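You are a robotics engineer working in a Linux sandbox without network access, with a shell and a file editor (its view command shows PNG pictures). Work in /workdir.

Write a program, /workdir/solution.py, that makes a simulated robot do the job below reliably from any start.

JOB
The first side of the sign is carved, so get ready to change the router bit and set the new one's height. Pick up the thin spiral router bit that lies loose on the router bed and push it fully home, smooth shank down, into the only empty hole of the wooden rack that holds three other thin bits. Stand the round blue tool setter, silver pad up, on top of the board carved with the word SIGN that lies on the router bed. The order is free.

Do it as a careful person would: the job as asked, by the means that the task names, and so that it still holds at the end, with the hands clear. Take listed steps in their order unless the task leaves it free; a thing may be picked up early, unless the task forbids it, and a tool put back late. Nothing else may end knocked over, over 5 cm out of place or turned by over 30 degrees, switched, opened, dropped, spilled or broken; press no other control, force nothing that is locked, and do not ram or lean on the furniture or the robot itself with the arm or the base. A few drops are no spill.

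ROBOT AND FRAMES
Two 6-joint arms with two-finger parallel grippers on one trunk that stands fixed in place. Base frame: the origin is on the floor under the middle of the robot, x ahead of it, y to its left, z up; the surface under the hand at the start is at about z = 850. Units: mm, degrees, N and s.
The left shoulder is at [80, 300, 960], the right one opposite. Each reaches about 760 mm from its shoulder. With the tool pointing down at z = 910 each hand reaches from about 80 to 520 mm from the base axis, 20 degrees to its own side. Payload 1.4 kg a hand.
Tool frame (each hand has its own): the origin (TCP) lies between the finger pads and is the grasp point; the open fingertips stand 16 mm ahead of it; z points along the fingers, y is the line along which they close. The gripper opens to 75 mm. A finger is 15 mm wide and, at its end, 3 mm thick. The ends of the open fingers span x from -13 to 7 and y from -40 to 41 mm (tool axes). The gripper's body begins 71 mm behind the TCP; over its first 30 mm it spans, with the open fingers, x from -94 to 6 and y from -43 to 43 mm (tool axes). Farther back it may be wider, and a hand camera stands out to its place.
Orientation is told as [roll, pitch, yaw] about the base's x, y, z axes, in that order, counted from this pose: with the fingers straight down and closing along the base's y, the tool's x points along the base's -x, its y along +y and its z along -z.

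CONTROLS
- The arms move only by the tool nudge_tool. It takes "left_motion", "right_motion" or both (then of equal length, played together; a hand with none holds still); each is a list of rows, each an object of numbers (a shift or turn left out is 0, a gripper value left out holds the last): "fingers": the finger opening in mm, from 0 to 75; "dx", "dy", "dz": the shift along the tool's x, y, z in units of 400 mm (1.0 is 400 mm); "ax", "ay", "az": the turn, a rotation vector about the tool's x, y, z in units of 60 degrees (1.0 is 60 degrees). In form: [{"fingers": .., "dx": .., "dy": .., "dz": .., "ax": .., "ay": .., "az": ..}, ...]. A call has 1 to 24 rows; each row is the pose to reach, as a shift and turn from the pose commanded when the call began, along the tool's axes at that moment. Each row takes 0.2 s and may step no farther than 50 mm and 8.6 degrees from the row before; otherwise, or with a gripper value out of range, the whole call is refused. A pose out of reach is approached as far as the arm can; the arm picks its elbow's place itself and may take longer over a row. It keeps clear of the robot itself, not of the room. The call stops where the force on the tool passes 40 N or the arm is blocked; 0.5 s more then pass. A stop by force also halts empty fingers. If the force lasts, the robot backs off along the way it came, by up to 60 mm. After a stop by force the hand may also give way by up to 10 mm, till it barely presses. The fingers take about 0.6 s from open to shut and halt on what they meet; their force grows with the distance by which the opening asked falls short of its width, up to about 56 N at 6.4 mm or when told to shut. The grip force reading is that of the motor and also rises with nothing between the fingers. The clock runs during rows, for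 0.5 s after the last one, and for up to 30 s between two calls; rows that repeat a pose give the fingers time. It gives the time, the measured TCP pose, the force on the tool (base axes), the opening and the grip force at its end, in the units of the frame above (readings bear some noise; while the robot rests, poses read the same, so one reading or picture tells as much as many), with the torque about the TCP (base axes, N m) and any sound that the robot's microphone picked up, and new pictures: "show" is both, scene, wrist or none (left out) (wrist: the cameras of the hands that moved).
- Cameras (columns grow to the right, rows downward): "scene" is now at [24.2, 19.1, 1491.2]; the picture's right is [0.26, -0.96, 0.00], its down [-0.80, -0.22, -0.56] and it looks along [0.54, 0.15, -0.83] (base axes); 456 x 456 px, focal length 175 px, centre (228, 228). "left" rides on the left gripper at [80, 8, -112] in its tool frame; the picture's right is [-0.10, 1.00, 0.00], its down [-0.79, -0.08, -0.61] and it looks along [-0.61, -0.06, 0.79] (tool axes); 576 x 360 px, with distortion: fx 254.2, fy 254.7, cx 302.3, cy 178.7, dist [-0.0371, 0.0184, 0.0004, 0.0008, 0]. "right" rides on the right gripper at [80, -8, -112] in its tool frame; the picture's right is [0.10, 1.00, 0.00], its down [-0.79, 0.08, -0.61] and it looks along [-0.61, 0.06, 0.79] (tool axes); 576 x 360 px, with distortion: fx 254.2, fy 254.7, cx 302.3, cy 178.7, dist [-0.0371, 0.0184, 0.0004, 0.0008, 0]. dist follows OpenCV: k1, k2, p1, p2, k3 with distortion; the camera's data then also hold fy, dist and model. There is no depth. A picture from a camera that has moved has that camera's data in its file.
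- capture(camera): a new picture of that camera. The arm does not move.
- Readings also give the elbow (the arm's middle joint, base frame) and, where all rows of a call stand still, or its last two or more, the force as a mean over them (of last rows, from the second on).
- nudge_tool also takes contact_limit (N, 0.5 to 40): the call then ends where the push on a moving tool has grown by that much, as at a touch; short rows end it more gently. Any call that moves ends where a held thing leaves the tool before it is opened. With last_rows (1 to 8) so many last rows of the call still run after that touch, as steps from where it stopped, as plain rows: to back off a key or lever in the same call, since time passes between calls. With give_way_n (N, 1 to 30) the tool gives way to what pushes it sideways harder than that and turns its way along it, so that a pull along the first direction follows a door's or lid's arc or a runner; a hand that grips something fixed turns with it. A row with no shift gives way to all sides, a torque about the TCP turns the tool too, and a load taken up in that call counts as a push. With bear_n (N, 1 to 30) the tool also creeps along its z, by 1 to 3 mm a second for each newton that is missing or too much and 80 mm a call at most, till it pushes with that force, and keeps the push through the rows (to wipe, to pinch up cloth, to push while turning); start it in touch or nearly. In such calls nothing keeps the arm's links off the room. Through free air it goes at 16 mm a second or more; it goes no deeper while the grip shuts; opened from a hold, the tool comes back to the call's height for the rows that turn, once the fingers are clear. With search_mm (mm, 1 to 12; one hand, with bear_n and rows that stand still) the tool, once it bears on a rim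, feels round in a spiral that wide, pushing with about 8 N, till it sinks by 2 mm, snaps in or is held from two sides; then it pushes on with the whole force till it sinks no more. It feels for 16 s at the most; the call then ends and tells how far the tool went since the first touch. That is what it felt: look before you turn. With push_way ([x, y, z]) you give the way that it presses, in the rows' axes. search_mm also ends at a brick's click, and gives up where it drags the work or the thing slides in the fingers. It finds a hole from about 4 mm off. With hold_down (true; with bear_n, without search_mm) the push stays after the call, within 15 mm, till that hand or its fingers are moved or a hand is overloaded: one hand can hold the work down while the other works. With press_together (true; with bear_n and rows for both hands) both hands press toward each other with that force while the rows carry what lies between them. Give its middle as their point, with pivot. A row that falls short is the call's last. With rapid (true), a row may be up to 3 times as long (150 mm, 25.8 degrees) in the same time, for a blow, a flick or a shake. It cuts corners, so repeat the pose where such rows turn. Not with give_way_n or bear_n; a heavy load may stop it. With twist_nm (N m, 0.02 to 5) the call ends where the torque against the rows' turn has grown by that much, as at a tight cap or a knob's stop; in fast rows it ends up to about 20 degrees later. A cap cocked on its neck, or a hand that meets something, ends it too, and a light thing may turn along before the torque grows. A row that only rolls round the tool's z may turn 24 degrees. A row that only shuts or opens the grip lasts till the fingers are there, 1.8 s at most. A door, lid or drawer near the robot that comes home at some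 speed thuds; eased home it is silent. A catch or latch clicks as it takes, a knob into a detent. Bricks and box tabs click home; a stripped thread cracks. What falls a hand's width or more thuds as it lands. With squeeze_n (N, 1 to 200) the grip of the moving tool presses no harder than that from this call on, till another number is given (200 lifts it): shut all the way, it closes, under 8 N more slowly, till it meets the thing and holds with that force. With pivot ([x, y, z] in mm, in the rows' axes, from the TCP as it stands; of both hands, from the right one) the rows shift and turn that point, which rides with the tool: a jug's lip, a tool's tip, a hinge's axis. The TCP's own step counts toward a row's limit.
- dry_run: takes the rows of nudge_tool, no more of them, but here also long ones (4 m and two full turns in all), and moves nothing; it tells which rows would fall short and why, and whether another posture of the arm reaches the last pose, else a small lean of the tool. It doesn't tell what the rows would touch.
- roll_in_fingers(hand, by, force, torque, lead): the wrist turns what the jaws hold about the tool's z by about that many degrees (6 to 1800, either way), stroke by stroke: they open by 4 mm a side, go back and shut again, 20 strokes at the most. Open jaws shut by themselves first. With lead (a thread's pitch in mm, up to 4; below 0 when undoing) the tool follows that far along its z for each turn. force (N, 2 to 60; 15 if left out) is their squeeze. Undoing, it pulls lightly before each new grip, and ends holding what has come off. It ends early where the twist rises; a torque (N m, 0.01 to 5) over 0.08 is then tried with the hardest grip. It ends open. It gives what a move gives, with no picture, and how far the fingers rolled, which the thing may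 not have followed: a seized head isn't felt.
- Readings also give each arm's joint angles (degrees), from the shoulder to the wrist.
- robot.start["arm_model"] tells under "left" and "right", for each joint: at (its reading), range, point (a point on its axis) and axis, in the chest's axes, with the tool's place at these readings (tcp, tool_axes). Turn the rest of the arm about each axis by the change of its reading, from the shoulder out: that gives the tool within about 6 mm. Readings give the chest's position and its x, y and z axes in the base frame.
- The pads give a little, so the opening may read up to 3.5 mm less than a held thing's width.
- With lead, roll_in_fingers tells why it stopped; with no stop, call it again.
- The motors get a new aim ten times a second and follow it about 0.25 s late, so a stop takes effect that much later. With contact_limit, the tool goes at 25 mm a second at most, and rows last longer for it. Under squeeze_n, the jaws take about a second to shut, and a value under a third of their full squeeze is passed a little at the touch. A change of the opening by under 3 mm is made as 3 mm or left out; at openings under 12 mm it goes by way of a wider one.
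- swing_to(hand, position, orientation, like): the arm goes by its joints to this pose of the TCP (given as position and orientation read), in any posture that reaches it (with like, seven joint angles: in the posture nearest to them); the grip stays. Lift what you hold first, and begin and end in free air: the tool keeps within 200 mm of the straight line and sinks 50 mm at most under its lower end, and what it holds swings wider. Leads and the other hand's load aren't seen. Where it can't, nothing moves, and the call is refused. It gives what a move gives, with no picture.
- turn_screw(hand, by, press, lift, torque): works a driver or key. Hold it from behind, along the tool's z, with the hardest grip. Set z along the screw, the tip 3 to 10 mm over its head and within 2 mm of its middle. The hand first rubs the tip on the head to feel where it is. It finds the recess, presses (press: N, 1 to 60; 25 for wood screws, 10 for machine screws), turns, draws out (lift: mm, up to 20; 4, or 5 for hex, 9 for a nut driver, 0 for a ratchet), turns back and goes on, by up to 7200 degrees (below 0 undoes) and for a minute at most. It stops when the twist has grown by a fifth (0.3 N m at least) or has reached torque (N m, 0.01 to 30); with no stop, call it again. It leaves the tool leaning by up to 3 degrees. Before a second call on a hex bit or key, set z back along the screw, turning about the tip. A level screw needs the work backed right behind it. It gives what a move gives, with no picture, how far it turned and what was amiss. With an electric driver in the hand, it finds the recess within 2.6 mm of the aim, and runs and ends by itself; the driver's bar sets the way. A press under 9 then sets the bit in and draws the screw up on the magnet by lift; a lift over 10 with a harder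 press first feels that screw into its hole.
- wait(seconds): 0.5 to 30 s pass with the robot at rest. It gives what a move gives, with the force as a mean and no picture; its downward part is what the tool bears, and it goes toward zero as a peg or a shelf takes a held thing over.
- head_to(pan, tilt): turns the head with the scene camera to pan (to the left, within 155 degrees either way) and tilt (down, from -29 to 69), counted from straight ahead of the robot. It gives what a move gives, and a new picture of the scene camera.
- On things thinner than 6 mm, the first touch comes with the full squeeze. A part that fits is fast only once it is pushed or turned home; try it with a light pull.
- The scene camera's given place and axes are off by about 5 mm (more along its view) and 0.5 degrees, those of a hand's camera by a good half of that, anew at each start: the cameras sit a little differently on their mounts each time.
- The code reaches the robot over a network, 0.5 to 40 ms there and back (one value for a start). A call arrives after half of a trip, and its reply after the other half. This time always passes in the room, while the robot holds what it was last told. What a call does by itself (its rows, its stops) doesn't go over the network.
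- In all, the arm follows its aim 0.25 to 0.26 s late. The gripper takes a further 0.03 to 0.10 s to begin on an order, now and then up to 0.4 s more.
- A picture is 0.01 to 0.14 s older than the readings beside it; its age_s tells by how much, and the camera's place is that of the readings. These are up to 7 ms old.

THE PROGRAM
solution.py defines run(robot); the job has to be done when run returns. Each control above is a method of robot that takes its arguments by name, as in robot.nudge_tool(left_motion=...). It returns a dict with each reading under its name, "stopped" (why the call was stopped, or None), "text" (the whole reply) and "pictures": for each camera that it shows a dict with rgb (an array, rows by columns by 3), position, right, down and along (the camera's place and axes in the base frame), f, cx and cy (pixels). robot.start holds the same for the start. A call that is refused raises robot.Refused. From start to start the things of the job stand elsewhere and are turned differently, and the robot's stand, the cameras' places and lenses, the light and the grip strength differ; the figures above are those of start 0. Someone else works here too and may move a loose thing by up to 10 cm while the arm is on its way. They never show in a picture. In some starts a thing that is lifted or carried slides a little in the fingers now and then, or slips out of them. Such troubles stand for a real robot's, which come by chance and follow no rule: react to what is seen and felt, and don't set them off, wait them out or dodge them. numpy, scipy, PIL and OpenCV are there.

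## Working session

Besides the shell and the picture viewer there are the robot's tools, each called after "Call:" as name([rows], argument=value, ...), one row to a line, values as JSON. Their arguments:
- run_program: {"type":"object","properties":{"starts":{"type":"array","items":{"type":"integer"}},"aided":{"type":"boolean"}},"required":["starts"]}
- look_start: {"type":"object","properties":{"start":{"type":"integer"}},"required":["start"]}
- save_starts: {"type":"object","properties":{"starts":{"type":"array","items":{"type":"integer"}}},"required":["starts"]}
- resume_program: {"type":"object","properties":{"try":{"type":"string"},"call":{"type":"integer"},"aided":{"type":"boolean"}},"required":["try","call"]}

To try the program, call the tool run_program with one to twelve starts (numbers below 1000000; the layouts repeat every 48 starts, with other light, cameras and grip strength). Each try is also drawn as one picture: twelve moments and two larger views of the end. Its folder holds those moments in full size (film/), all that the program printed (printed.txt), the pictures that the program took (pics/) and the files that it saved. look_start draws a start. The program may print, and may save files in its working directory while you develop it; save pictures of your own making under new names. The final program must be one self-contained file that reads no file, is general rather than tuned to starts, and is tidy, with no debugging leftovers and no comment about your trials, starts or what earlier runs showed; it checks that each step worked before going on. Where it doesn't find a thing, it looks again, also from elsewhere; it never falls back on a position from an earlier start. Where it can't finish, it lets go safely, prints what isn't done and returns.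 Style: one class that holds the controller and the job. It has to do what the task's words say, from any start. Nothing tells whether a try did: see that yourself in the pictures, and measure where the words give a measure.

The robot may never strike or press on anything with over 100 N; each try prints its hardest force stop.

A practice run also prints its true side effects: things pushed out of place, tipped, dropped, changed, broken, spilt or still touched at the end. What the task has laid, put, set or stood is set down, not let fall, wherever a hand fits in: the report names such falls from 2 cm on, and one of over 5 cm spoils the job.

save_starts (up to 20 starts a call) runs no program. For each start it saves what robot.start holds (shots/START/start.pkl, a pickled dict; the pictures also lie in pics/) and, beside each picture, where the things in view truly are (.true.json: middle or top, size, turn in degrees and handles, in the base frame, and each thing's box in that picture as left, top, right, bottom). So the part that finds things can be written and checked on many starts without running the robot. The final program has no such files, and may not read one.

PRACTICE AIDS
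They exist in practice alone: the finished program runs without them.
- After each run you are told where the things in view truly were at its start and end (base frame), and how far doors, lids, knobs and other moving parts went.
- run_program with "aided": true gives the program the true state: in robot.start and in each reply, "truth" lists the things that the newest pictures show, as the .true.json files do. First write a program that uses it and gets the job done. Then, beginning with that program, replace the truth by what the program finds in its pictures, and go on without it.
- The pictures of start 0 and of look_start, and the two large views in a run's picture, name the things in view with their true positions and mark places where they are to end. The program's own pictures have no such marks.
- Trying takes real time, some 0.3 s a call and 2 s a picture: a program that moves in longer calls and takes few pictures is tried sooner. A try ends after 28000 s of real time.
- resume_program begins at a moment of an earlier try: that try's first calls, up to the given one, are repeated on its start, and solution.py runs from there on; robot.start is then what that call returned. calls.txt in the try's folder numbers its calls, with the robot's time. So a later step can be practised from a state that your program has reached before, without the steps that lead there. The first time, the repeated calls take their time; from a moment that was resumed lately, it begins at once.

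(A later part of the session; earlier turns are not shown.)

```bash
cd /workdir && sed -n 420,900p solution.py
```

```text
    mark = blur(steel(view, 15), 0.7)
    count, labels, stats, _ = cv2.connectedComponentsWithStats(((mark > 0.2) & ~view["hidden"]).astype(np.uint8))
    found = []
    for i in range(1, count):
        if not 20 <= stats[i, 4] <= 1200:
            continue
        blob = (labels == i).astype(np.uint8)
        strength = np.percentile(mark[blob > 0], 85)
        pixels = np.argwhere((blob > 0) & (mark > 0.5 * strength))[:, ::-1]
        rim = cv2.dilate(blob, np.ones((11, 11))) > cv2.dilate(blob, np.ones((7, 7)))
        bed = rim & view["wood"] & ~view["hidden"]
        if len(pixels) < 15 or blob[[1, -2]].any() or blob[:, [1, -2]].any() or bed.sum() < 0.7 * rim.sum():
            continue
        if abs(view["hue"][bed].mean() - np.median(view["hue"][view["wood"]])) > 0.032:
            continue
        middle = pixels.mean(0)
        axes = np.linalg.svd(pixels - middle, full_matrices=False)[2]
        along, width = (pixels - middle) @ axes[0], 3.5 * ((pixels - middle) @ axes[1]).std()
        sight = unit(rays(view, middle))
        expected = 2 * BIT_RADIUS * view["K"][0, 0] * max(-sight[2], 0.05) / (view["t"][2] - z)
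        trim = 0.5 * expected * np.hypot(*sight[:2]) * abs(axes[0, 1]) - 0.3
        ends = on_level(view, middle + np.outer([along.min() + trim, along.max() - trim], axes[0]), z + BIT_RADIUS)
        length = np.linalg.norm(ends[1] - ends[0])
        clear = strength * np.exp(-((length - BIT_LENGTH) * -sight[2] / 11) ** 2)
        sized = 24 < length < 58 and width < 1.25 * expected + 2.2 and expected > 1.8 and sight[2] < -0.2
        if clear > 0.25 and sized and stands_out(view, *project(view, ends), expected) > 0.27:
            found.append((clear, ends))
    return [ends for _, ends in sorted(found, key=lambda f: -f[0])]


def flutes_first(view, ends, length=BIT_LENGTH):
    """Above zero if the bit between these ends ripples at the flutes' pitch toward the first, else below zero."""
    a, b = project(view, ends)
    along, ripple = np.arange(0, 14.1, 0.25), []
    across = np.arange(-5, 5.1, 0.5)[:, None, None] * unit(b - a)[::-1] * [1, -1]
    trend = np.vander(along, 3)
    waves = np.hanning(len(along) + 16)[8:-8, None] * np.exp(2j * np.pi * along[:, None] / FLUTE_PITCHES)
    for start in (1.5, length - 15.5):
        uv = project(view, ends[0] + np.outer(start + along, ends[1] - ends[0]) / length) + across
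        strip = cv2.remap(view["rgb"], uv.astype(np.float32), None, cv2.INTER_CUBIC)
        matt = strip[..., 0] - np.maximum(strip[..., 2] - np.median(strip[[0, -1], :, 2]), 0)
        ripple.append(np.linalg.norm((matt - matt @ trend @ np.linalg.pinv(trend)) @ waves))
    return float(np.log(ripple[0] / ripple[1]))


def trace_rod(view, a, b, spread, slant):
    """Finds a dark rod that lies about on the line from pixel a to pixel b: the pixels of its two ends, or None."""
    layers = blur(view["rgb"] @ np.float32([[1, 1], [1, 0], [0, -1]]), 0.7)
    way, steps = unit(b - a), np.arange(0, np.linalg.norm(b - a), 0.5)
    side = np.array([-way[1], way[0]])
    best = (2.0, None)
    for offset, slope in product(np.arange(-spread, spread + 0.1), np.arange(-slant, slant + 0.01, 0.03)):
        line = a + np.outer(steps, way) + np.outer(offset + slope * (steps - steps.mean()), side)
        cuts = (line + np.array([-6, 0, 6])[:, None, None] * side).astype(np.float32)
        left, rod, right = cv2.remap(layers, cuts, None, cv2.INTER_LINEAR)
        ridge = ([1.0, 0.9] - 2 * rod / np.maximum(left + right, [40, 20])).max(1)
        total = np.cumsum(np.minimum(ridge, 0.35) + 0.1 * ridge - 0.25)
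        gain = total - np.minimum.accumulate(total)
        end = int(np.argmax(gain))
        if gain[end] > best[0]:
            best = (gain[end], line[[np.argmin(total[:end + 1]), end]])
    return best[1]


def fit_end(view, end, toward, radius):
    """The pixel of the middle of a steel rod's end, to a part of a pixel, from where its outline about ends."""
    back = unit(toward - end)
    guess = end + radius * back
    uv = np.round(guess) + np.mgrid[-12:13, -12:13].reshape(2, -1).T
    uv = uv[segment_distance(uv, guess - back, guess + 5 * back) < radius + 3.5]
    pixels = view["rgb"][uv[:, 1].astype(int), uv[:, 0].astype(int)]
    chroma = (pixels[:, 0] - pixels[:, 2]) / np.percentile(pixels[:, 0] - pixels[:, 2], 80)
    ramp = (uv - guess) / 10

    def misfit(x):
        away = segment_distance(uv, guess + x[:2], guess + x[:2] + 20 * back + x[2] * back[::-1] * [1, -1])
        rod = ndtr((radius - away) / abs(x[3])) - ndtr((-radius - away) / abs(x[3]))
        left_over = explain([np.ones(len(uv)), ramp[:, 0], ramp[:, 1], rod], chroma)[0]
        return np.r_[left_over, [0.02, 0.02, 0.05, 0.2] * (x - [0, 0, 0, 1])]

    return guess + least_squares(lambda y: misfit(y - 100), [100, 100, 100, 101.0], diff_step=2e-4, max_nfev=30).x[:2] - 100


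def gauge_bit(view, ends, touch):
    """The ends of the bit that lies about here, with the fingertips on the bed astride it, or None.

    The camera looks along the bit at a low angle, so the bit's length tells how the camera is truly pitched."""
    ends = np.column_stack([ends[:, :2], [touch[2]] * 2])
    a, b = project(view, ends)
    pixels = trace_rod(view, a - 12 * unit(b - a), b + 12 * unit(b - a), 22, 0.27)
    if pixels is None or not 0.65 < np.linalg.norm(pixels[1] - pixels[0]) / (np.linalg.norm(b - a) + 5) < 1.35:
        return None
    radii = BIT_RADIUS * view["K"][0, 0] / ((ends - view["t"]) @ view["R"][:, 2])
    pixels = [fit_end(view, pixels[0], pixels[1], radii[0]), fit_end(view, pixels[1], pixels[0], radii[1])]
    side, best = unit(np.cross(touch - view["t"], UP)), (np.inf, None)
    for pitch in np.arange(-10, 10.01, 0.1):
        tipped = turn(side * pitch)
        pitched = dict(view, R=tipped @ view["R"], t=touch + tipped @ (view["t"] - touch))
        found = on_level(pitched, pixels, touch[2] + BIT_RADIUS)
        miss = np.hypot((np.linalg.norm(found[1] - found[0]) - BIT_LENGTH) / 2, pitch / 5)
        if miss < best[0]:
            best = (miss, touch + (found - touch) @ tipped)
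    return best[1] if best[0] < 3 else None


def sideways_to_bit(view, ends):
    """The level shift across the line of sight that brings these ends onto a bit that lies near them the same way."""
    side = unit(np.cross(ends.mean(0) - view["t"], UP))
    for found in find_bits(view, BED):
        off, parallel = (found - ends).mean(0), abs(unit(found[1] - found[0]) @ unit(ends[1] - ends[0])) > 0.9
        if parallel and abs(off @ side) < 30 and np.linalg.norm(off) < 60:
            return side * (off @ side)
    return np.zeros(3)


def find_resting_bit(view, edge, across, up):
    """The ends of the bit that lies across a board from this point of its top's edge, told from its far end, or None."""
    edge = edge + BIT_RADIUS * up
    a, b = project(view, [edge + 3 * across, edge + BIT_LENGTH * across])
    pixels = trace_rod(view, a, b, 8, 0.27)
    if pixels is None:
        return None
    radius = BIT_RADIUS * view["K"][0, 0] / ((edge + 25 * across - view["t"]) @ view["R"][:, 2])
    sight = rays(view, fit_end(view, pixels[1], pixels[1] + a - b, radius))
    end = view["t"] + sight * ((edge - view["t"]) @ up) / (sight @ up) + UNSEEN_END * across
    return np.array([end - BIT_LENGTH * across, end]) if 17 < (end - edge) @ across < 38 else None


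def tool_axes(heading, lean, roll=0.0):
    """The tool leaning toward a heading, with its camera behind and below (roll 0) or on top (roll 180)."""
    return Rotation.from_euler("ZYZ", [heading, -lean, roll], degrees=True).as_matrix() @ TOOL_DOWN


def level(heading):
    return np.array([np.cos(np.radians(heading)), np.sin(np.radians(heading)), 0.0])


def heading_of(v):
    return float(np.degrees(np.arctan2(v[1], v[0])))


def lean_of(held):
    """The lean of the tool at which a rod with these ends, in the tool's axes, lies level."""
    return float(np.degrees(np.arctan2(held[1, 2] - held[0, 2], held[0, 0] - held[1, 0])))


def arm_model(start, hand):
    m, chest = start["arm_model"][hand], np.array(start["chest position"], float)
    pick = lambda key: np.array(m[key], float)[JOINTS]
    return dict(at=pick("at"), low=pick("range")[:, 0] + JOINT_MARGIN, high=pick("range")[:, 1] - JOINT_MARGIN.clip(0, 5),
                point=pick("point") + chest, axis=np.array([unit(a) for a in pick("axis")]), tcp=np.array(m["tcp"]) + chest,
                R=Rotation.from_matrix(np.array(m["tool_axes"]).T).as_matrix())


def forward(arm, q):
    """Place and axes of the tool at these joint angles, and its Jacobian."""
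    R, t, points, axes = np.eye(3), np.zeros(3), [], []
    for point, axis, r in zip(arm["point"], arm["axis"], turn(arm["axis"] * (q - arm["at"])[:, None])):
        points.append(R @ point + t)
        axes.append(R @ axis)
        t, R = t + R @ (point - r @ point), R @ r
    p = R @ arm["tcp"] + t
    return p, R @ arm["R"], np.vstack([np.cross(axes, p - np.array(points)).T, 200 * np.array(axes).T])


def inverse(arm, p, R, q=None):
    """Joint angles that bring the tool to this pose, or None."""
    q = np.array(arm["at"] if q is None else q, float)
    for _ in range(40):
        at, axes, J = forward(arm, q)
        error = np.r_[p - at, 200 * np.radians(turn_of(R @ axes.T))]
        if np.linalg.norm(error) < 0.2:
            return q
        step = np.degrees(np.linalg.solve(J.T @ J + 100 * np.eye(6), J.T @ error))
        q = np.clip(q + step * min(1, 25 / np.abs(step).max()), arm["low"], arm["high"])
    return None


class Job:
    """The controller and the job. A step that doesn't work out raises RuntimeError, and the job is taken up anew."""

    def __init__(self, robot):
        self.robot, self.now = robot, robot.start
        self.arms = {hand: arm_model(robot.start, hand) for hand in PARKING}
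        self.holding, self.jerk = dict.fromkeys(PARKING), 0.0
        self.tip_pixels, self.tip_ranges = {hand: [] for hand in PARKING}, {hand: [] for hand in PARKING}
        self.edge = self.sign = self.setter_place = self.setter_lean = None
        self.rack = self.slot = self.bit_place = None
        self.rack_slid = False

    # Moving

    def pose(self, hand):
        R = Rotation.from_euler("xyz", self.now[hand + "_orientation"], degrees=True).as_matrix() @ TOOL_DOWN
        return np.array(self.now[hand + "_position"], float), R

    def point(self, hand, about=FINGERTIP):
        p, R = self.pose(hand)
        return p + R @ about

    def width(self, hand):
        return self.now[hand + "_grip_width"]

    def holds(self, hand):
        """Whether the opening is that of the thing which the hand has taken."""
        thing = self.holding[hand]
        return thing is not None and WIDTHS[thing][0] < self.width(hand) < WIDTHS[thing][1]

    def follow(self, hand, poses, fingers=None, **options):
        """Takes the tool through poses that lie a row apart."""
        p0, R0 = self.pose(hand)
        for first in range(0, len(poses), 24):
            rows = []
            for p, R in poses[first:first + 24]:
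                values = np.r_[R0.T @ (p - p0) / 400, turn_of(R0.T @ R) / 60]
                rows.append(dict(zip(("dx", "dy", "dz", "ax", "ay", "az"), map(float, values))))
                if fingers is not None:
                    rows[-1]["fingers"] = float(fingers)
            self.now = self.robot.nudge_tool(**{hand + "_motion": rows}, **options)
            if self.now["stopped"]:
                raise RuntimeError("the %s arm stopped: %s" % (hand, self.now["stopped"]))
            if self.holding[hand] and not self.holds(hand):
                raise RuntimeError("the %s is not in the fingers" % self.holding[hand])
            p0, R0 = p, R

    def shift(self, hand, by, rotate=(0, 0, 0), about=FINGERTIP, pace=20.0):
        """Moves a point of the tool in a straight line and turns the tool about it."""
        p, R = self.pose(hand)
        by, rotate = np.array(by, float), np.array(rotate, float)
        count = int(max(1, np.ceil(np.linalg.norm(by) / pace), np.ceil(np.linalg.norm(rotate) / min(6, pace))))
        poses = []
        for part in np.arange(1, count + 1) / count:
            axes = turn(rotate * part) @ R
            poses.append((p + R @ about + by * part - axes @ about, axes))
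        self.follow(hand, poses)

    def steer(self, hand, place, R, about=FINGERTIP, pace=20.0):
        self.shift(hand, place - self.point(hand, about), turn_of(R @ self.pose(hand)[1].T), about, pace)

    def reach(self, hand, place, R):
        """Joint angles that bring the fingertip to this place, or None."""
        return inverse(self.arms[hand], place - R @ FINGERTIP, R)

    def spare(self, hand, place, R):
        """How far the joints are from their ends with the fingertip at this place."""
        arm, joints = self.arms[hand], self.reach(hand, place, R)
        return -np.inf if joints is None else min((joints - arm["low"]).min(), (arm["high"] - joints).min())

    def above(self, hand, place, R, height):
        """The place at this height from which the fingertip comes down: straight over it, else as steeply as it can."""
        rise, inward = max(0.0, height - place[2]), -level(self.facing(hand, place))
        places = [place + rise * (UP + slope * inward) for slope in (0.0, 0.25, 0.5, 1.0)]
        return next((over for over in places if self.reach(hand, over, R) is not None), places[-1])

    def rise(self, hand, height=CLEAR_HEIGHT):
        here, R = self.point(hand), self.pose(hand)[1]
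        if here[2] < height - 12:
            self.shift(hand, self.above(hand, here, R, height + 6) - here)

    def travel(self, hand, place, R, height=CLEAR_HEIGHT):
        """Rises to this height, goes by the joints without dipping under it, and comes down to the place."""
        self.rise(hand, height)
        arm, goal = self.arms[hand], self.reach(hand, self.above(hand, place, R, height), R)
        if goal is None:
            raise RuntimeError("a place is out of the %s hand's reach" % hand)
        joints = np.array(self.now[hand + "_joint angles"], float)[JOINTS]
        (p0, R0), (model_p, model_R) = self.pose(hand), forward(arm, joints)[:2]
        floor, way = min(height, self.point(hand)[2]), []
        for part in np.linspace(0, 1, 121):
            p, axes = forward(arm, joints + (goal - joints) * part)[:2]
            p, axes = p + (p0 - model_p) * (1 - part), turn(turn_of(R0 @ model_R.T) * (1 - part)) @ axes
            way.append((p + UP * max(0.0, floor - (p + axes @ FINGERTIP)[2]), axes))
        poses, last = [], way[0]
        for here, ahead in zip(way[1:], way[2:] + [None]):
            if (ahead is None or np.linalg.norm(ahead[0] - last[0]) > 30
                    or np.linalg.norm(turn_of(ahead[1] @ last[1].T)) > 7.5):
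                poses.append(here)
                last = here
        self.follow(hand, poses)
        self.steer(hand, place, R)

    def press(self, hand, way, limit, line, about=FINGERTIP, step=3.0, lag=9.0, least=0.0):
        """Moves along a line in small steps until the soft arm falls behind by lag, as it does at a touch.

        The joints' friction lets the arm through in jerks, so it may fall behind by two of those without a touch, and
        by more before it gets going. Over the first part of the way (least) it pushes on against three times the lag."""
        start, trail = self.point(hand, about), [0.0]
        while True:
            off = line - self.point(hand, about)
            self.shift(hand, way * step + np.clip(0.5 * (off - way * (off @ way)), -step, step), pace=step)
            trail.append((self.point(hand, about) - start) @ way)
            if trail[-1] > limit:
                raise RuntimeError("the %s hand met nothing where it felt for it" % hand)
            self.jerk = np.diff(trail).max()
            window = round(max(3 * lag * (trail[-1] < least), 21 * (trail[-1] < 3), 2.2 * self.jerk, lag) / step)
            if len(trail) > window and trail[-1] - trail[-1 - window] < 0.25 * lag:
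                return self.point(hand, about)

    def approach(self, place, R, about):
        """Brings a point of the tool down to a place, or till it rests, in steps that the joints' friction lets through."""
        self.steer("right", np.r_[place[:2], max(place[2] + 8, self.point("right", about)[2])], R, about, pace=6)
        lag = 0.0
        for _ in range(14):
            before = self.point("right", about)
            off = place - before
            if off[2] > -1 or lag > (6 if off[2] > -3 else 15):
                break
            step = min(-0.8 * off[2], 3.0)
            self.shift("right", np.r_[0.7 * off[:2], -step], pace=1.5)
            lag = lag + step if before[2] - self.point("right", about)[2] < 0.35 else 0.0

    def shove(self, hand, goal, way):
        """Pushes along a level way in small steps, keeping to the goal's height, till the fingertip is there."""
        for _ in range(round((goal - self.point(hand)) @ way / 4) + 10):
            off = goal - self.point(hand)
            if off @ way < 1:
                break
            self.shift(hand, np.r_[4 * unit(off[:2]), np.clip(off[2] / 2, -2, 2)], pace=2)

    def peck(self, goal, about):
        """Lowers a point of the tool gently onto the goal until it rests or has sunk past it; gives where it got to."""
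        still = 0
        for _ in range(36):
            before = self.point("right", about)
            off = goal - before
            self.shift("right", np.r_[np.clip(0.7 * off[:2], -0.8, 0.8) * (off[2] < -0.4), -1.2], pace=0.6)
            here = self.point("right", about)
            still = still + 1 if before[2] - here[2] < 0.35 else 0
            if here[2] < goal[2] - 4 or 1.2 * still >= max(3.5, 1.5 * self.jerk) + 5 * (off[2] < -1.5):
                break
        return here

    def grip(self, hand, opening, thing=None, **options):
        """Sets the fingers; with a thing named, they have to hold it from now on."""
        self.holding[hand] = thing
        self.follow(hand, [self.pose(hand)] * 5, fingers=opening, **options)

    def seize(self, hand, thing):
        """Shuts the fingers with all their force; tells whether they have the thing."""
        self.grip(hand, 0, squeeze_n=200)
        self.holding[hand] = thing if WIDTHS[thing][0] < self.width(hand) < WIDTHS[thing][1] else None
        return self.holds(hand)

    def facing(self, hand, place):
        return heading_of(place - self.arms[hand]["point"][1])

    def least_lean(self, hand, place, heading, low=0):
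        """The smallest lean of the tool with which the fingertip gets to this place."""
        for lean in range(low, 48, 2):
            if self.reach(hand, place, tool_axes(heading, lean)) is not None:
                return lean
        raise RuntimeError("a place is out of the %s hand's reach" % hand)

    def within_reach(self, hand, place):
        heading = self.facing(hand, place)
        return self.reach(hand, place - 30 * level(heading), tool_axes(heading, 44)) is not None

    def park(self, hand):
        place, heading = PARKING[hand]
        if np.linalg.norm(self.point(hand) - place) > 40:
            self.travel(hand, np.array(place), tool_axes(heading, 0))

    # Looking

    def look(self, hand):
        """A view from the hand, its camera placed so that the fingertips show where the readings put them."""
        view = make_view(self.robot.capture(camera=hand)["pictures"][hand])
        fingertip, pixels, ranges = self.point(hand), self.tip_pixels[hand], self.tip_ranges[hand]
        if self.width(hand) < 0.6:
            score, pixel = find_wedge(view, project(view, fingertip), 3.0, 0.29, 0.29)
            pixels += [pixel] * bool(score > 0.92)
        elif self.width(hand) > 70:
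            tips = fingertip + np.outer([-1, 1], self.pose(hand)[1][:, 1]) * (self.width(hand) + 3) / 2
            score, distance = range_fingertips(view, tips)
            ranges += [distance] * bool(score > 0.9)
        sight = rays(view, sorted(pixels, key=lambda pixel: pixel[1])[len(pixels) // 2]) if pixels else fingertip - view["t"]
        view["t"] = fingertip - unit(sight) * (np.median(ranges) if ranges else np.linalg.norm(fingertip - view["t"]))
        view["fingertip"] = project(view, fingertip)
        view["hidden"] = hand_mask(view["hue"].shape, view["fingertip"], 0.1 if hand == "right" else -0.1, self.width(hand))
        return view

    def look_at(self, hand, place, gap, aside=0.0, height=CLEAR_HEIGHT):
        """A view with the fingers pointing at the place from this far, as steeply as the arm can."""
        heading = self.facing(hand, place) + aside
        for lean in range(0, 60, 3):
            R = tool_axes(heading, lean)
            if self.reach(hand, place - gap * R[:, 2], R) is not None:
                self.travel(hand, place - gap * R[:, 2], R, height)
                return self.look(hand)
        raise RuntimeError("a place is out of the %s hand's sight" % hand)

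    def sight_fingers(self, hand, opening, sightings):
        """Looks at the fingertips over the bed's bare front strip, in one place after another, till they show clearly."""
        self.grip(hand, opening)
        for along in (-60, 20, -130, 80):
            if not sightings:
                self.look_at(hand, self.behind_edge(35, along if hand == "right" else -along), 50)

    def behind_edge(self, depth, y):
        """The place on the bed this far behind its front edge, at about this y."""
        return self.edge[0] + depth * level(self.edge[1]) + (y - self.edge[0][1]) * level(self.edge[1] + 90)

    def on_bed(self, place, margin=0.0):
        return (place - self.edge[0]) @ level(self.edge[1]) > margin

    def overview(self, attempt=0):
        """With both hands out of the way: a view of the whole bed from the head, in which its front edge shows."""
        for hand in PARKING:
            self.park(hand)
        for pan in np.roll([10, 30, -15], -attempt):
            self.now = self.robot.head_to(pan=float(pan), tilt=52.0)
            view = make_view(self.now["pictures"]["scene"])
            self.edge = find_front_edge(view, BED, np.array([400.0, -100.0]), 220) or self.edge
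            if self.edge:
                return view
        raise RuntimeError("the bed's front edge is not to be seen")

    def sweep(self, hand, centre):
        """Places all over the bed that the hand can look at, the nearest to this centre first."""
        grid = [self.behind_edge(depth, y) for depth in (60, 170, 280) for y in range(-500, 641, 140)]
        grid.sort(key=lambda place: np.linalg.norm(place - centre))
        return [place for place in grid if self.within_reach(hand, place)]

    def boards(self, view, size, tint, hand):
        """The middles of the boards of this kind on the bed and within the hand's reach, in a view of the whole bed."""
        found = find_boards(view, size, tint, self.arms[hand]["point"][1], 700)
        return [middle for _, middle, _ in found if self.on_bed(middle) and self.within_reach(hand, middle)]

    # The tool setter

    def word(self):
        return self.sign["middle"] + self.sign["axes"] @ WORD

    def see_sign(self, near):
        """Takes the sign's pose from views of the left hand; gives the last of them and the sign's pose in it, or None."""
        for gap, aside in ((135, 0), (135, 0), (155, 12), (155, -12)):
            view = self.look_at("left", near - 55 * level(self.facing("left", near)), gap, aside, BED + 55)
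            sign, fingertip = find_sign(view, near), self.point("left")
            if sign is None:
                break
            middle = fingertip + levelling(sign) @ (sign["middle"] - fingertip)
            if sign["frame"] > 0.62 and np.linalg.norm(middle - near) < 45:
                self.sign = as_board(middle, heading_of(sign["axes"][:, 0]))
                return view, sign
            near = np.r_[middle[:2], near[2]]
            if not self.within_reach("left", near):
                break
        return None

    def setter_is_on_sign(self, places):
        """Looks for the sign at these places; tells whether the setter stands on its word, whose letters bear it level."""
        view, sign = next(filter(None, map(self.see_sign, places)), (None, None))
        if sign is None:
            raise RuntimeError("the sign is not to be seen")
        foot = find_setter(view)
        if foot is None:
            return False
        eye, off = (view["t"] - sign["middle"]) @ sign["axes"], (foot - sign["middle"]) @ sign["axes"]
        off = eye + (off - eye) * eye[2] / (eye[2] - off[2]) - WORD
        return bool(abs(off[0]) < 30 and abs(off[1]) < 14)

    def off_sign(self, place):
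        """How far a place lies outside the sign's outline, and the way out from there."""
        local = ((place - self.sign["middle"]) @ self.sign["axes"])[:2]
        beyond = np.abs(local) - SIGN[:2] / 2
        out = unit(beyond if beyond.min() > 0 else beyond == beyond.max())
        return out @ beyond, self.sign["axes"][:, :2] @ (out * np.sign(local))

    def push_off_sign(self, foot, first):
        """Pushes a setter that leans on the sign's edge, or leaves no room for a finger, away; gives about where to.

        The shut fingertips feel for the sign's top behind it. Far in they may land in the carving, so they rise more."""
        gap, way = self.off_sign(foot)
        if not self.on_bed(foot + 50 * way, 30):
            way = level(self.edge[1] + 90) * np.sign(way @ level(self.edge[1] + 90))
        start, stroke, heading = foot - 38 * way, 70 - max(gap, 10), self.facing("left", foot)
        leans = [self.least_lean("left", start + far * way + 40 * UP, heading, self.setter_lean) for far in (0, stroke + 10)]
        self.grip("left", 0)
        self.travel("left", start + 38 * UP, tool_axes(heading, max(leans)), foot[2] + 38)
        touch = self.press("left", -UP, 60, start)
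        self.shift("left", 8 * UP)
```

```bash
cd /workdir && sed -n 900,1408p solution.py
```

```text
        self.shift("left", 8 * UP)
        self.shove("left", touch + stroke * way + (7.0 if first and gap < 22 else 2.0) * UP, way)
        self.shift("left", 40 * UP - 8 * way, pace=10)
        self.grip("left", 75)
        return np.r_[(foot + (stroke - 15) * way)[:2], BED]

    def take_setter(self, foot):
        """Comes down round the setter until the fingers touch, centres them by sight and grips it by its rim."""
        sure, pushes = False, 0
        for _ in range(9):
            heading = self.facing("left", foot)
            R = tool_axes(heading, self.least_lean("left", foot, heading, self.setter_lean))
            back = level(heading) * np.interp(self.setter_lean, [0, 15, 40], [6.5, 6.0, 2.0])
            self.travel("left", foot - back + 38 * UP, R, foot[2] + 38)
            seen = find_setter(self.look("left"))
            if seen is None:
                break
            if np.linalg.norm(seen - foot) > 12:
                foot, sure = seen, False
                continue
            if pushes < 3 and -10 < self.off_sign(seen)[0] < 42:
                foot, sure, pushes = self.push_off_sign(seen, pushes == 0), False, pushes + 1
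                continue
            touch = self.press("left", -UP, 60, (foot if sure else seen) - back)
            foot, sure = find_setter(self.look("left"), 0.4), True
            if foot is None:
                break
            off = (foot - back - touch) @ turn(UP * heading)
            if abs(off[0]) < 4.5 and abs(off[1]) < 7 and off[2] > -11:
                self.setter_place = np.r_[foot[:2], touch[2]]
                self.grip("left", 0, "setter", squeeze_n=200)
                return
        raise RuntimeError("the fingers didn't get round the setter")

    def set_setter_down(self, place):
        """Lowers the setter till it stands, the hand leaning as it did when it took it, and lets go."""
        heading, over = self.facing("left", place), place + 32 * UP
        self.travel("left", over, tool_axes(heading, self.least_lean("left", over, heading, self.setter_lean)), over[2])
        self.press("left", -UP, 70, place - 4 * level(heading))
        self.shift("left", 5 * UP)
        self.grip("left", 75)
        self.shift("left", 50 * UP, pace=10)

    def stand_setter(self, attempt):
        self.grip("left", 75)
        if attempt == 0 and self.sign and self.setter_is_on_sign([self.sign["middle"]]):
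            return
        view = self.overview(attempt)
        signs = self.boards(view, SIGN, 1, "left")
        spots = find_blue_spots(view, np.array([520.0, 180.0]), 420)
        spots = [spot for spot in spots if self.on_bed(spot) and self.within_reach("left", spot)]
        if self.setter_is_on_sign(signs[:2] + self.sweep("left", self.point("left"))[attempt % 2::2]):
            return
        self.sight_fingers("left", 75, self.tip_ranges["left"])
        for spot in spots[:3] + self.sweep("left", self.word()):
            view = self.look_at("left", spot, 130, [0, 15, -15][attempt % 3])
            foot = find_setter(view)
            if foot is not None and self.on_bed(foot, -25):
                break
        else:
            raise RuntimeError("the setter is not to be seen")
        ends = [(np.r_[place[:2], BED + 45], self.facing("left", place)) for place in (foot, self.word())]
        self.setter_lean = max(self.least_lean("left", place + 15 * level(heading), heading) for place, heading in ends)
        self.take_setter(foot)
        self.set_setter_down(self.word())
        if not self.setter_is_on_sign([self.sign["middle"]]):
            raise RuntimeError("the setter is not seen standing on the sign's word")

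    # The rack

    def hole(self):
        return self.rack["middle"] + SLOTS[self.slot] * self.rack["axes"][:, 0]

    def see_rack(self, view, near):
        """Takes the pose of a rack with three bits, or four once it is known, from a view of the right hand."""
        for _, middle, yaw in find_boards(view, RACK, -1, near, 130)[:2]:
            axes = turn(UP * yaw)
            if self.rack and axes[:, 0] @ self.rack["axes"][:, 0] < 0:
                axes = turn(UP * 180) @ axes
            rack = fit_board(view, RACK, middle, axes, SLOTS)
            if rack is None or rack["tint"] > -0.025:
                continue
            empty = np.flatnonzero(rack["stems"] < 0.25)
            if len(empty) == 1 and rack["holes"][empty[0]] > 0.3:
                self.rack, self.slot = rack, int(empty[0])
                return True
            if self.rack and set(empty) <= {self.slot} and np.linalg.norm(rack["middle"] - near) < 50:
                self.rack = rack
                return True
        return False

    def refit_rack(self, view):
        """Takes the rack's pose anew from a close view in which the fingers may hide the hole; tells whether it is seen."""
        filled = [i != self.slot for i in range(len(SLOTS))]
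        for off in [np.zeros(3)] + [view["R"] @ level(heading) * 12 for heading in range(0, 360, 60)]:
            rack = fit_board(view, RACK, self.rack["middle"] + off, self.rack["axes"], SLOTS, filled)
            stems = np.sort(rack["stems"][filled]) if rack else np.zeros(3)
            if stems[1] > 0.3 and np.linalg.norm(rack["middle"] - self.rack["middle"]) < (26 if stems[0] > 0.08 else 14):
                self.rack = rack
                return True
        return False

    def watch_rack(self):
        """A view from the right hand, with the rack's pose taken from it."""
        view = self.look("right")
        if not self.refit_rack(view):
            raise RuntimeError("the rack is not seen under the bit")
        return view

    def locate_rack(self, attempt=0):
        """Looks for the rack where it was, then wherever the head sees such a board; gives the view that shows it."""
        self.grip("right", 75)
        for from_head in (False, True)[self.rack is None:]:
            places = self.boards(self.overview(attempt), RACK, -1, "right")[:3] if from_head else [self.rack["middle"]]
            for place in places:
                view = self.look_at("right", place + 15 * level(self.facing("right", place)), 90, [0, 15, -15][attempt % 3])
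                if self.see_rack(view, place):
                    return view
        raise RuntimeError("the rack is not to be seen")

    def from_rack(self, places):
        ends = self.rack["middle"] + np.outer(SLOTS[[0, -1]], self.rack["axes"][:, 0])
        return segment_distance(np.array(places)[:, :2], *ends[:, :2])

    # Finding and taking the bit

    def clear_spot(self, depth):
        """A place before the right arm, this far behind the bed's edge, away from the rack and the loose bit."""
        places = [self.behind_edge(depth, y) for y in (-220, -160, -280, -100, -340)]
        room = self.from_rack(places)
        if self.bit_place is not None and not self.holding["right"]:
            room = np.minimum(room, np.linalg.norm(np.array(places) - self.bit_place, axis=1))
        return places[int(np.argmax(np.minimum(room, 80)))]

    def bits_in(self, view):
        """The loose bits within reach in a view; what is seen through the row of standing bits doesn't count."""
        found = []
        for ends in find_bits(view, BED):
            middle = ends.mean(0)
            sight = [on_level(view, project(view, middle), BED + z) for z in range(10, 50, 5)]
            if self.on_bed(middle, -20) and self.from_rack(sight).min() > 15 and self.within_reach("right", middle):
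                found.append(ends)
        return found

    def make_room(self, view, ends):
        """If a finger doesn't fit between this bit and the rack, slides the rack a little away from it, once only."""
        if self.rack_slid or self.from_rack(ends).min() > 70:
            return
        self.see_rack(view, self.rack["middle"])
        if self.from_rack(np.linspace(*ends, 5)).min() < RACK[1] / 2 + 14:
            along = unit(self.rack["axes"][:, 0] * [1, 1, 0])
            self.slide_rack(along * np.sign(along @ (self.rack["middle"] - ends.mean(0))))

    def slide_rack(self, way, distance=26.0):
        """Feels for the rack's top at one end, then pushes that end's face with the shut fingertips, well over the bed."""
        self.locate_rack()
        self.grip("right", 0)
        end = self.rack["middle"] - RACK[0] / 2 * way
        heading = self.facing("right", end)
        R = tool_axes(heading, self.least_lean("right", end + 30 * level(heading), heading))
        self.travel("right", end + 15 * way + 30 * UP, R, BED + 60)
        end[2] = self.press("right", -UP, 55, end + 15 * way)[2] - 0.4 * RACK[2]
        self.shift("right", 24 * UP, pace=8)
        self.shift("right", -34 * way, pace=8)
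        self.approach(end - 19 * way, R, FINGERTIP)
        self.rack_slid = True
        self.shove("right", end + (distance - 5) * way, way)
        self.shift("right", 55 * UP - 12 * way, pace=8)
        self.rack["middle"] += distance * way
        self.locate_rack()
        self.grip("right", 0)

    def examine_bit(self, ends):
        """Looks closely at what seems to be the bit: its fluted end and its other end, or None."""
        evidence = 0.0
        for gap, aside in ((62, 0), (38, 20), (38, -20), (30, 0)):
            middle = ends.mean(0)
            view = self.look_at("right", middle + 22 * level(self.facing("right", middle)), gap, aside, BED + 55)
            seen = sorted(self.bits_in(view), key=lambda e: np.linalg.norm(e.mean(0) - middle))
            if not seen or np.linalg.norm(seen[0].mean(0) - middle) > 130:
                return None
            moved = np.linalg.norm(seen[0].mean(0) - middle) > 25
            ends = seen[0] if (seen[0][1] - seen[0][0]) @ (ends[1] - ends[0]) > 0 else seen[0][::-1]
            evidence = 0.0 if moved else evidence + flutes_first(view, ends)
            self.make_room(view, ends)
            if abs(evidence) > 0.9:
                break
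        return ends if evidence >= 0 else ends[::-1]

    def search_views(self, view):
        """This view, then views of the bit's last place, of the rack's free end from both sides, and of all the bed."""
        centre = self.rack["middle"] - RACK[2] * UP if self.bit_place is None else self.bit_place
        yield view
        yield self.look_at("right", centre, 120)
        for aside in (-30, 30):
            yield self.look_at("right", self.hole(), 75, aside)
        for place in self.sweep("right", centre):
            yield self.look_at("right", place, 120)

    def locate_bit(self, first_view):
        """Searches for the loose bit: its fluted end and its other end."""
        for view in self.search_views(first_view):
            for rough in self.bits_in(view)[:2]:
                self.make_room(view, rough)
                ends = self.examine_bit(rough)
                if ends is not None:
                    self.bit_place = ends.mean(0)
                    return ends
        raise RuntimeError("the loose bit is not to be seen")

    def can_pinch(self, place, heading, lean):
        """Whether the hand gets to the place in this attitude, with its camera clear of the rack."""
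        R = tool_axes(heading, lean)
        camera = place + R @ (CAMERA_CORNER - FINGERTIP)
        return (level(heading) @ level(self.facing("right", place)) > -0.2
                and (camera[2] > BED + 60 or self.from_rack([camera])[0] > 55)
                and all(self.reach("right", place + UP * z, R) is not None for z in (0, 30)))

    def free_sight(self, ends, heading, lean):
        """How far the camera's lines of sight to these ends pass by the rack and its bits, with the hand between them."""
        eye = ends.mean(0) + tool_axes(heading, lean) @ (CAMERA_CORNER - FINGERTIP)
        lines = np.concatenate([np.linspace(end, eye, 40) for end in ends])
        return (self.from_rack(lines) - np.interp(lines[:, 2] - BED, [20, 24, 44, 54], [27, 8, 8, -50])).min()

    def lift_bit(self, lying):
        """Lifts the bit, whose ends lay so from the fingertip as the fingers shut; gives its ends in the tool's axes."""
        R = self.pose("right")[1]
        self.shift("right", 40 * UP, -2 * R[:, 1], pace=4)
        return FINGERTIP + lying @ R * [1, 0, 1] / np.linalg.norm(unit(lying[1] - lying[0]) @ R[:, ::2])

    def pinch_bit(self, ends, at, slack, heading, lean):
        """Grips the bit this far from its fluted end, touching the bed astride it; gives its ends in the tool's axes.

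        A hand that is a little rolled stands on one finger, sees the bit too near and shuts over its end. So after a
        miss it goes farther, and is pressed down once more with the fingers nearly shut."""
        R = tool_axes(heading, lean)
        slant = abs(unit(ends[1] - ends[0]) @ R[:, 1])
        room = min(38 + 35 * slant, max(14.0, 2 * self.from_rack(ends).min() - 58))
        misses = 0

        def aim():
            return ends[0] + at * unit(ends[1] - ends[0]) + min(6 * misses, 9) * level(heading)

        for attempt in range(9):
            self.travel("right", aim() + 24 * UP, R, BED + (24 if np.linalg.norm(aim() - self.point("right")) < 45 else 55))
            self.grip("right", room)
            if attempt == 0:
                ends = ends + sideways_to_bit(self.look("right"), ends)
                self.steer("right", aim() + 24 * UP, R, pace=6)
            self.press("right", -UP, 50, aim())
            self.shift("right", 5 * UP, pace=3)
            touch = self.point("right")
            ends = gauge_bit(self.look("right"), ends, touch)
            if ends is None:
                break
            off = (aim() - touch) @ turn(UP * heading)
            if abs(off[0]) < slack and abs(off[1]) < 5:
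                if misses:
                    self.grip("right", 13)
                    self.shift("right", -12 * UP, pace=2)
                    self.shift("right", 9 * UP, pace=3)
                    touch[:2] = self.point("right")[:2]
                if self.seize("right", "bit"):
                    return self.lift_bit(ends - touch)
                self.grip("right", room)
                misses += 1
        raise RuntimeError("the fingers didn't get astride the bit")

    def lay_bit(self, roll=None):
        """Lays the bit flat in a clear spot, letting it turn in the fingers as it meets the bed."""
        place = self.clear_spot(65)
        heading = self.facing("right", place)
        lean = self.least_lean("right", place + 40 * level(heading) + 85 * UP, heading)
        R = tool_axes(heading, PICK_LEAN) if roll is None else tool_axes(heading, lean, roll)
        way = unit(unit(R[:, 0] * [1, 1, 0]) - UP)
        self.travel("right", place - 56 * way, R)
        self.grip("right", 0, "bit", squeeze_n=EASED_GRIP)
        self.bit_place = self.press("right", way, 90, place, least=46.0)
        self.shift("right", -5 * way)
        self.grip("right", 16, squeeze_n=200)
        self.shift("right", 40 * UP, pace=8)

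    def take_bit(self, ends):
        """Lifts the bit by its flutes and gives its ends in the tool's axes, or only lays it so that this can be done."""
        axis = heading_of(ends[1] - ends[0])
        for lean, off in product(PICK_LEAN + np.array([0, 5, 9]), (0, 12, -12, 24, -24)):
            if self.can_pinch(ends[0], axis + off, lean) and self.free_sight(ends, axis + off, lean) > 10:
                return self.pinch_bit(ends, PINCH_AT, 2.0, axis + off, lean)

        def cost(grasp):
            lean, off, flip = grasp
            return lean + 1.5 * abs(off) + flip / 20 - 3 * min(10, self.free_sight(ends, axis + off + flip, lean))

        for lean, off, flip in sorted(product(range(0, 49, 6), range(-45, 46, 15), (0, 180)), key=cost):
            if self.can_pinch(ends.mean(0), axis + off + flip, lean):
                self.pinch_bit(ends, BIT_LENGTH / 2, 6.0, axis + off + flip, lean)
                self.lay_bit(-100.0 if flip else 0.0)
                return None
        raise RuntimeError("the bit lies where the hand can't take it")

    def ledge(self):
        """A point of the rack's near top edge beside the empty hole, the way across the rack from it, and the way up."""
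        along, across, up = self.rack["axes"].T
        across = across * np.sign(across @ level(self.facing("right", self.hole())))
        return self.hole() + 8 * np.sign(SLOTS[self.slot]) * along - RACK[1] / 2 * across, across, up

    def rest_bit(self, held):
        """Lays the bit across the rack's top with its flutes out over the edge; gives the tool's axes for that."""
        for height in (40,) + (16, 2) * 4:
            edge, across, up = self.ledge()
            R = levelling(self.rack).T @ tool_axes(heading_of(across), PICK_LEAN + 2)
            place = edge - OVERHANG * across + height * up
            if height > 30:
                self.travel("right", place - 15 * across, R, BED + 55)
            elif height > 10:
                self.steer("right", place, R, held[0], pace=6)
            else:
                self.approach(place, R, held[0])
            self.watch_rack()
            edge, across, up = self.ledge()
            off = np.array([across, np.cross(up, across), up]) @ (self.point("right", held[0]) - edge)
            if -2.0 < off[0] + OVERHANG < 2.8 and abs(off[1]) < 3.5 and off[2] < 4.6:
                self.grip("right", 20)
                return R
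        raise RuntimeError("the bit didn't get onto the rack's edge")

    def regrip_bit(self, R):
        """Takes the flutes, which stand out over the rack's edge, deep between the fingers, where they can't turn.

        Gives the bit's ends in the tool's axes, and whether they stood out far enough for more than a pinch. The shut
        fingers hide the shank, so its end is measured just before, and again if the hand slides as they shut."""
        overhangs, gap = [], 10.0
        for attempt in range(7):
            view, fingertip = self.look("right"), self.point("right")
            self.refit_rack(view)
            edge, across, up = self.ledge()
            ends = find_resting_bit(view, edge, across, up)
            if ends is not None:
                overhangs.append((edge - ends[0]) @ across)
                tail, depth = (ends[0] - fingertip) @ across, (ends[0] - fingertip) @ up
                deep = -8.5 < tail < 1.2 * depth - 4 and 3.5 < depth < 9.5
                short = np.median(overhangs) < 8.5 and tail < -3 and depth > -0.5 if attempt else overhangs[0] < 10
                gap += 2.0 * (attempt > 0 and depth < 4.5)
                if deep or short:
                    caught = self.seize("right", "bit")
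                    if caught and (not deep or abs((self.point("right") - fingertip) @ view["R"][:, 1]) < 0.5):
                        return self.lift_bit(ends - self.point("right")), deep
                    self.grip("right", 20)
                    if caught:
                        continue
                    gap -= 3.0
            overhang = np.median(overhangs or [OVERHANG])
            before = 2.5 if overhang < 8.5 else np.clip(gap, overhang - 5, overhang + 0.5)
            place = edge - before * across + 0.6 * up
            self.shift("right", 16 * UP, pace=5)
            self.approach(place + 2 * up, R, FINGERTIP)
            self.peck(place, FINGERTIP)
        self.grip("right", 0, "bit", squeeze_n=200)
        raise RuntimeError("the fingers didn't get round the flutes")

    def hold_bit_fast(self, held):
        """Changes the pinch for a deep grip; gives the bit's ends in the tool's axes."""
        for _ in range(4):
            held, deep = self.regrip_bit(self.rest_bit(held))
            if deep:
                return held
        raise RuntimeError("the fingers didn't get round the flutes")

    # Racking the bit

    def racking_axes(self, held):
        """The tool's axes that stand the held bit on its shank, with the hand off the rack and far from its joints' ends."""
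        lean = 90 - lean_of(held)
        outward, best = self.rack["axes"][:, 0] * np.sign(SLOTS[self.slot]), (-np.inf, None)
        for heading in range(-120, 121, 3):
            R = tool_axes(heading, lean, 180)
            if self.from_rack([self.hole() - 130 * level(heading)])[0] > 60:
                spare = min(self.spare("right", self.hole() + z * UP, R) for z in (0, 70))
                best = max(best, (spare - 10 * np.sign(level(heading) @ outward), heading, R), key=lambda choice: choice[0])
        if best[1] is None:
            raise RuntimeError("the hole is out of the right hand's reach")
        return best[2]

    def bring_bit_over_hole(self, held):
        """Carries the bit over the hole and squares it to the rack; gives the tool's axes for that."""
        for aside in (0, 40, -40, 0):
            expected, R = self.hole(), self.racking_axes(held)
            self.travel("right", expected + 70 * UP - 40 * level(heading_of(R[:, 2]) + aside), R, BED + 105)
            view = self.look("right")
            seen = self.see_rack(view, self.rack["middle"]) and self.refit_rack(view)
            if seen and np.linalg.norm(self.hole() - expected) < 40:
                break
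        else:
            raise RuntimeError("the rack is not seen under the bit")
        for height in (32, 24):
            self.steer("right", self.hole() + height * UP, R, held[1], pace=8)
            self.watch_rack()
            axes = self.pose("right")[1]
            tilt = np.degrees(np.cross(axes @ unit(held[0] - held[1]), self.rack["axes"][:, 2]))
            R = turn(np.clip(tilt, -10, 10)) @ axes
        return R

    def off_hole(self, about):
        """By sight: how far a point of the bit is beside the hole if level with the rack's top, and how far over that."""
        view = self.watch_rack()
        point, up = self.point("right", about), self.rack["axes"][:, 2]
        height, sight = (point - self.hole()) @ up, point - view["t"]
        return point - sight * height / (sight @ up) - self.hole(), height

    def find_hole(self, about, R):
        """Pecks where the hole most likely is, by sight and by where it was missed, until the bit sinks in."""
        beside = self.hole() + 8 * self.rack["axes"][:, 0] * np.sign(SLOTS[self.slot])
        self.steer("right", beside + 20 * UP, R, about, pace=5)
        here = self.press("right", -UP, 42, beside, about, step=1.5, lag=8.0, least=9.0)
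        grid = np.stack([*np.meshgrid(*[np.arange(-4, 4.01, 0.1)] * 2), np.zeros((81, 81))], -1)
        chance = np.exp(-0.5 * ((grid[..., :2] / [0.9, 0.6]) ** 2).sum(-1))
        grid, tops, aim, drift = grid @ turn(UP * heading_of(R[:, 2])).T, [], np.zeros(3), np.zeros(3)
        for count in range(PECKS):
            off = self.off_hole(about)[0]
            chance *= 1 - 0.7 * np.exp(-(np.linalg.norm(grid - off, axis=-1) / 0.55) ** 2)
            drift += 0.3 * np.clip(off - aim, -1, 1) * (count > 1)
            tops.append(here[2])
            aim = grid.reshape(-1, 3)[np.argmax(blur(chance, 5.0))]
            mouth = np.r_[(here - off + aim - drift)[:2], np.median(tops[-5:])]
            self.shift("right", 22 * UP, pace=8)
            self.approach(mouth + 4 * UP, R, about)
            here = self.peck(mouth, about)
            if here[2] < mouth[2] - 3:
                return np.r_[here[:2], mouth[2]]
        raise RuntimeError("the bit didn't find the hole")

    def push_home(self, mouth, held):
        """Pushes the bit down the hole, makes sure by sight that it is in it, and lets go."""
        depth = mouth[2] - self.press("right", -UP, 22, mouth, held[1], step=2.0, lag=16.0)[2]
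        off, height = self.off_hole(held[1] + depth * unit(held[0] - held[1]))
        if depth < 12 or height > 9 or np.linalg.norm(off) > 2.5:
            raise RuntimeError("the bit didn't go down the hole")
        self.shift("right", 12 * UP, pace=4)
        self.grip("right", 20)
        self.shift("right", 45 * UP, pace=8)

    def standing_height(self, view):
        """How far the bit in the hole that was empty stands out of the rack, or None if there is none."""
        heights = np.arange(0, BIT_LENGTH + 1)
        line = project(view, self.hole() + np.outer(heights, self.rack["axes"][:, 2]))
        ends = trace_rod(view, line[0], line[-1], 3, 0.12) if self.rack["stems"][self.slot] > 0.25 else None
        return None if ends is None else heights[np.argmin(np.linalg.norm(line - ends[1], axis=1))]

    def rack_bit(self, attempt):
        view = self.locate_rack(attempt)
        if self.rack["stems"][self.slot] < 0.25:
            self.sight_fingers("right", 75, self.tip_ranges["right"])
            self.sight_fingers("right", 0, self.tip_pixels["right"])
            for _ in range(3):
                ends = self.locate_bit(view if self.bit_place is None else self.look_at("right", self.bit_place, 90))
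                held = self.take_bit(ends)
                if held is not None:
                    break
                self.grip("right", 0)
            else:
                raise RuntimeError("the bit can't be laid the right way round")
            held = self.hold_bit_fast(held)
            self.push_home(self.find_hole(held[1], self.bring_bit_over_hole(held)), held)
            view = self.locate_rack(attempt)
        height = self.standing_height(view)
        if height is None or abs(height - BIT_OUT) > 4:
            raise RuntimeError("the bit is not seen fully home in the rack")

    # The whole job

    def let_go(self, hand):
        """Sets down what the hand still holds and lifts the hand clear."""
        if not self.holds(hand):
            if self.holding[hand] == "bit":
                self.bit_place = np.r_[self.point(hand)[:2], BED]
            self.holding[hand] = None
        elif self.holding[hand] == "setter":
            self.set_setter_down(self.setter_place)
        else:
            self.shift(hand, 30 * UP, pace=4)
            self.lay_bit()
        self.rise(hand)

    def persist(self, step, hand, attempts):
        """Tries a step until it works; gives what went wrong last if it never does."""
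        trouble = None
        for attempt in range(attempts):
            try:
                self.let_go(hand)
                step(attempt)
                return None
            except (RuntimeError, self.robot.Refused) as error:
                trouble = str(error)
        return trouble

    def run(self):
        self.persist(self.stand_setter, "left", 10)
        trouble = self.persist(self.rack_bit, "right", 8)
        if trouble:
            print("Not done: the spiral bit is not home in the rack (%s)." % trouble)
        trouble = self.persist(self.stand_setter, "left", 4)  # only looks, if the setter still stands there
        if trouble:
            print("Not done: the tool setter does not stand on the sign (%s)." % trouble)
        for hand in PARKING:
            self.persist(lambda attempt: self.rise(hand, BED + 140), hand, 3)


def run(robot):
    Job(robot).run()
```

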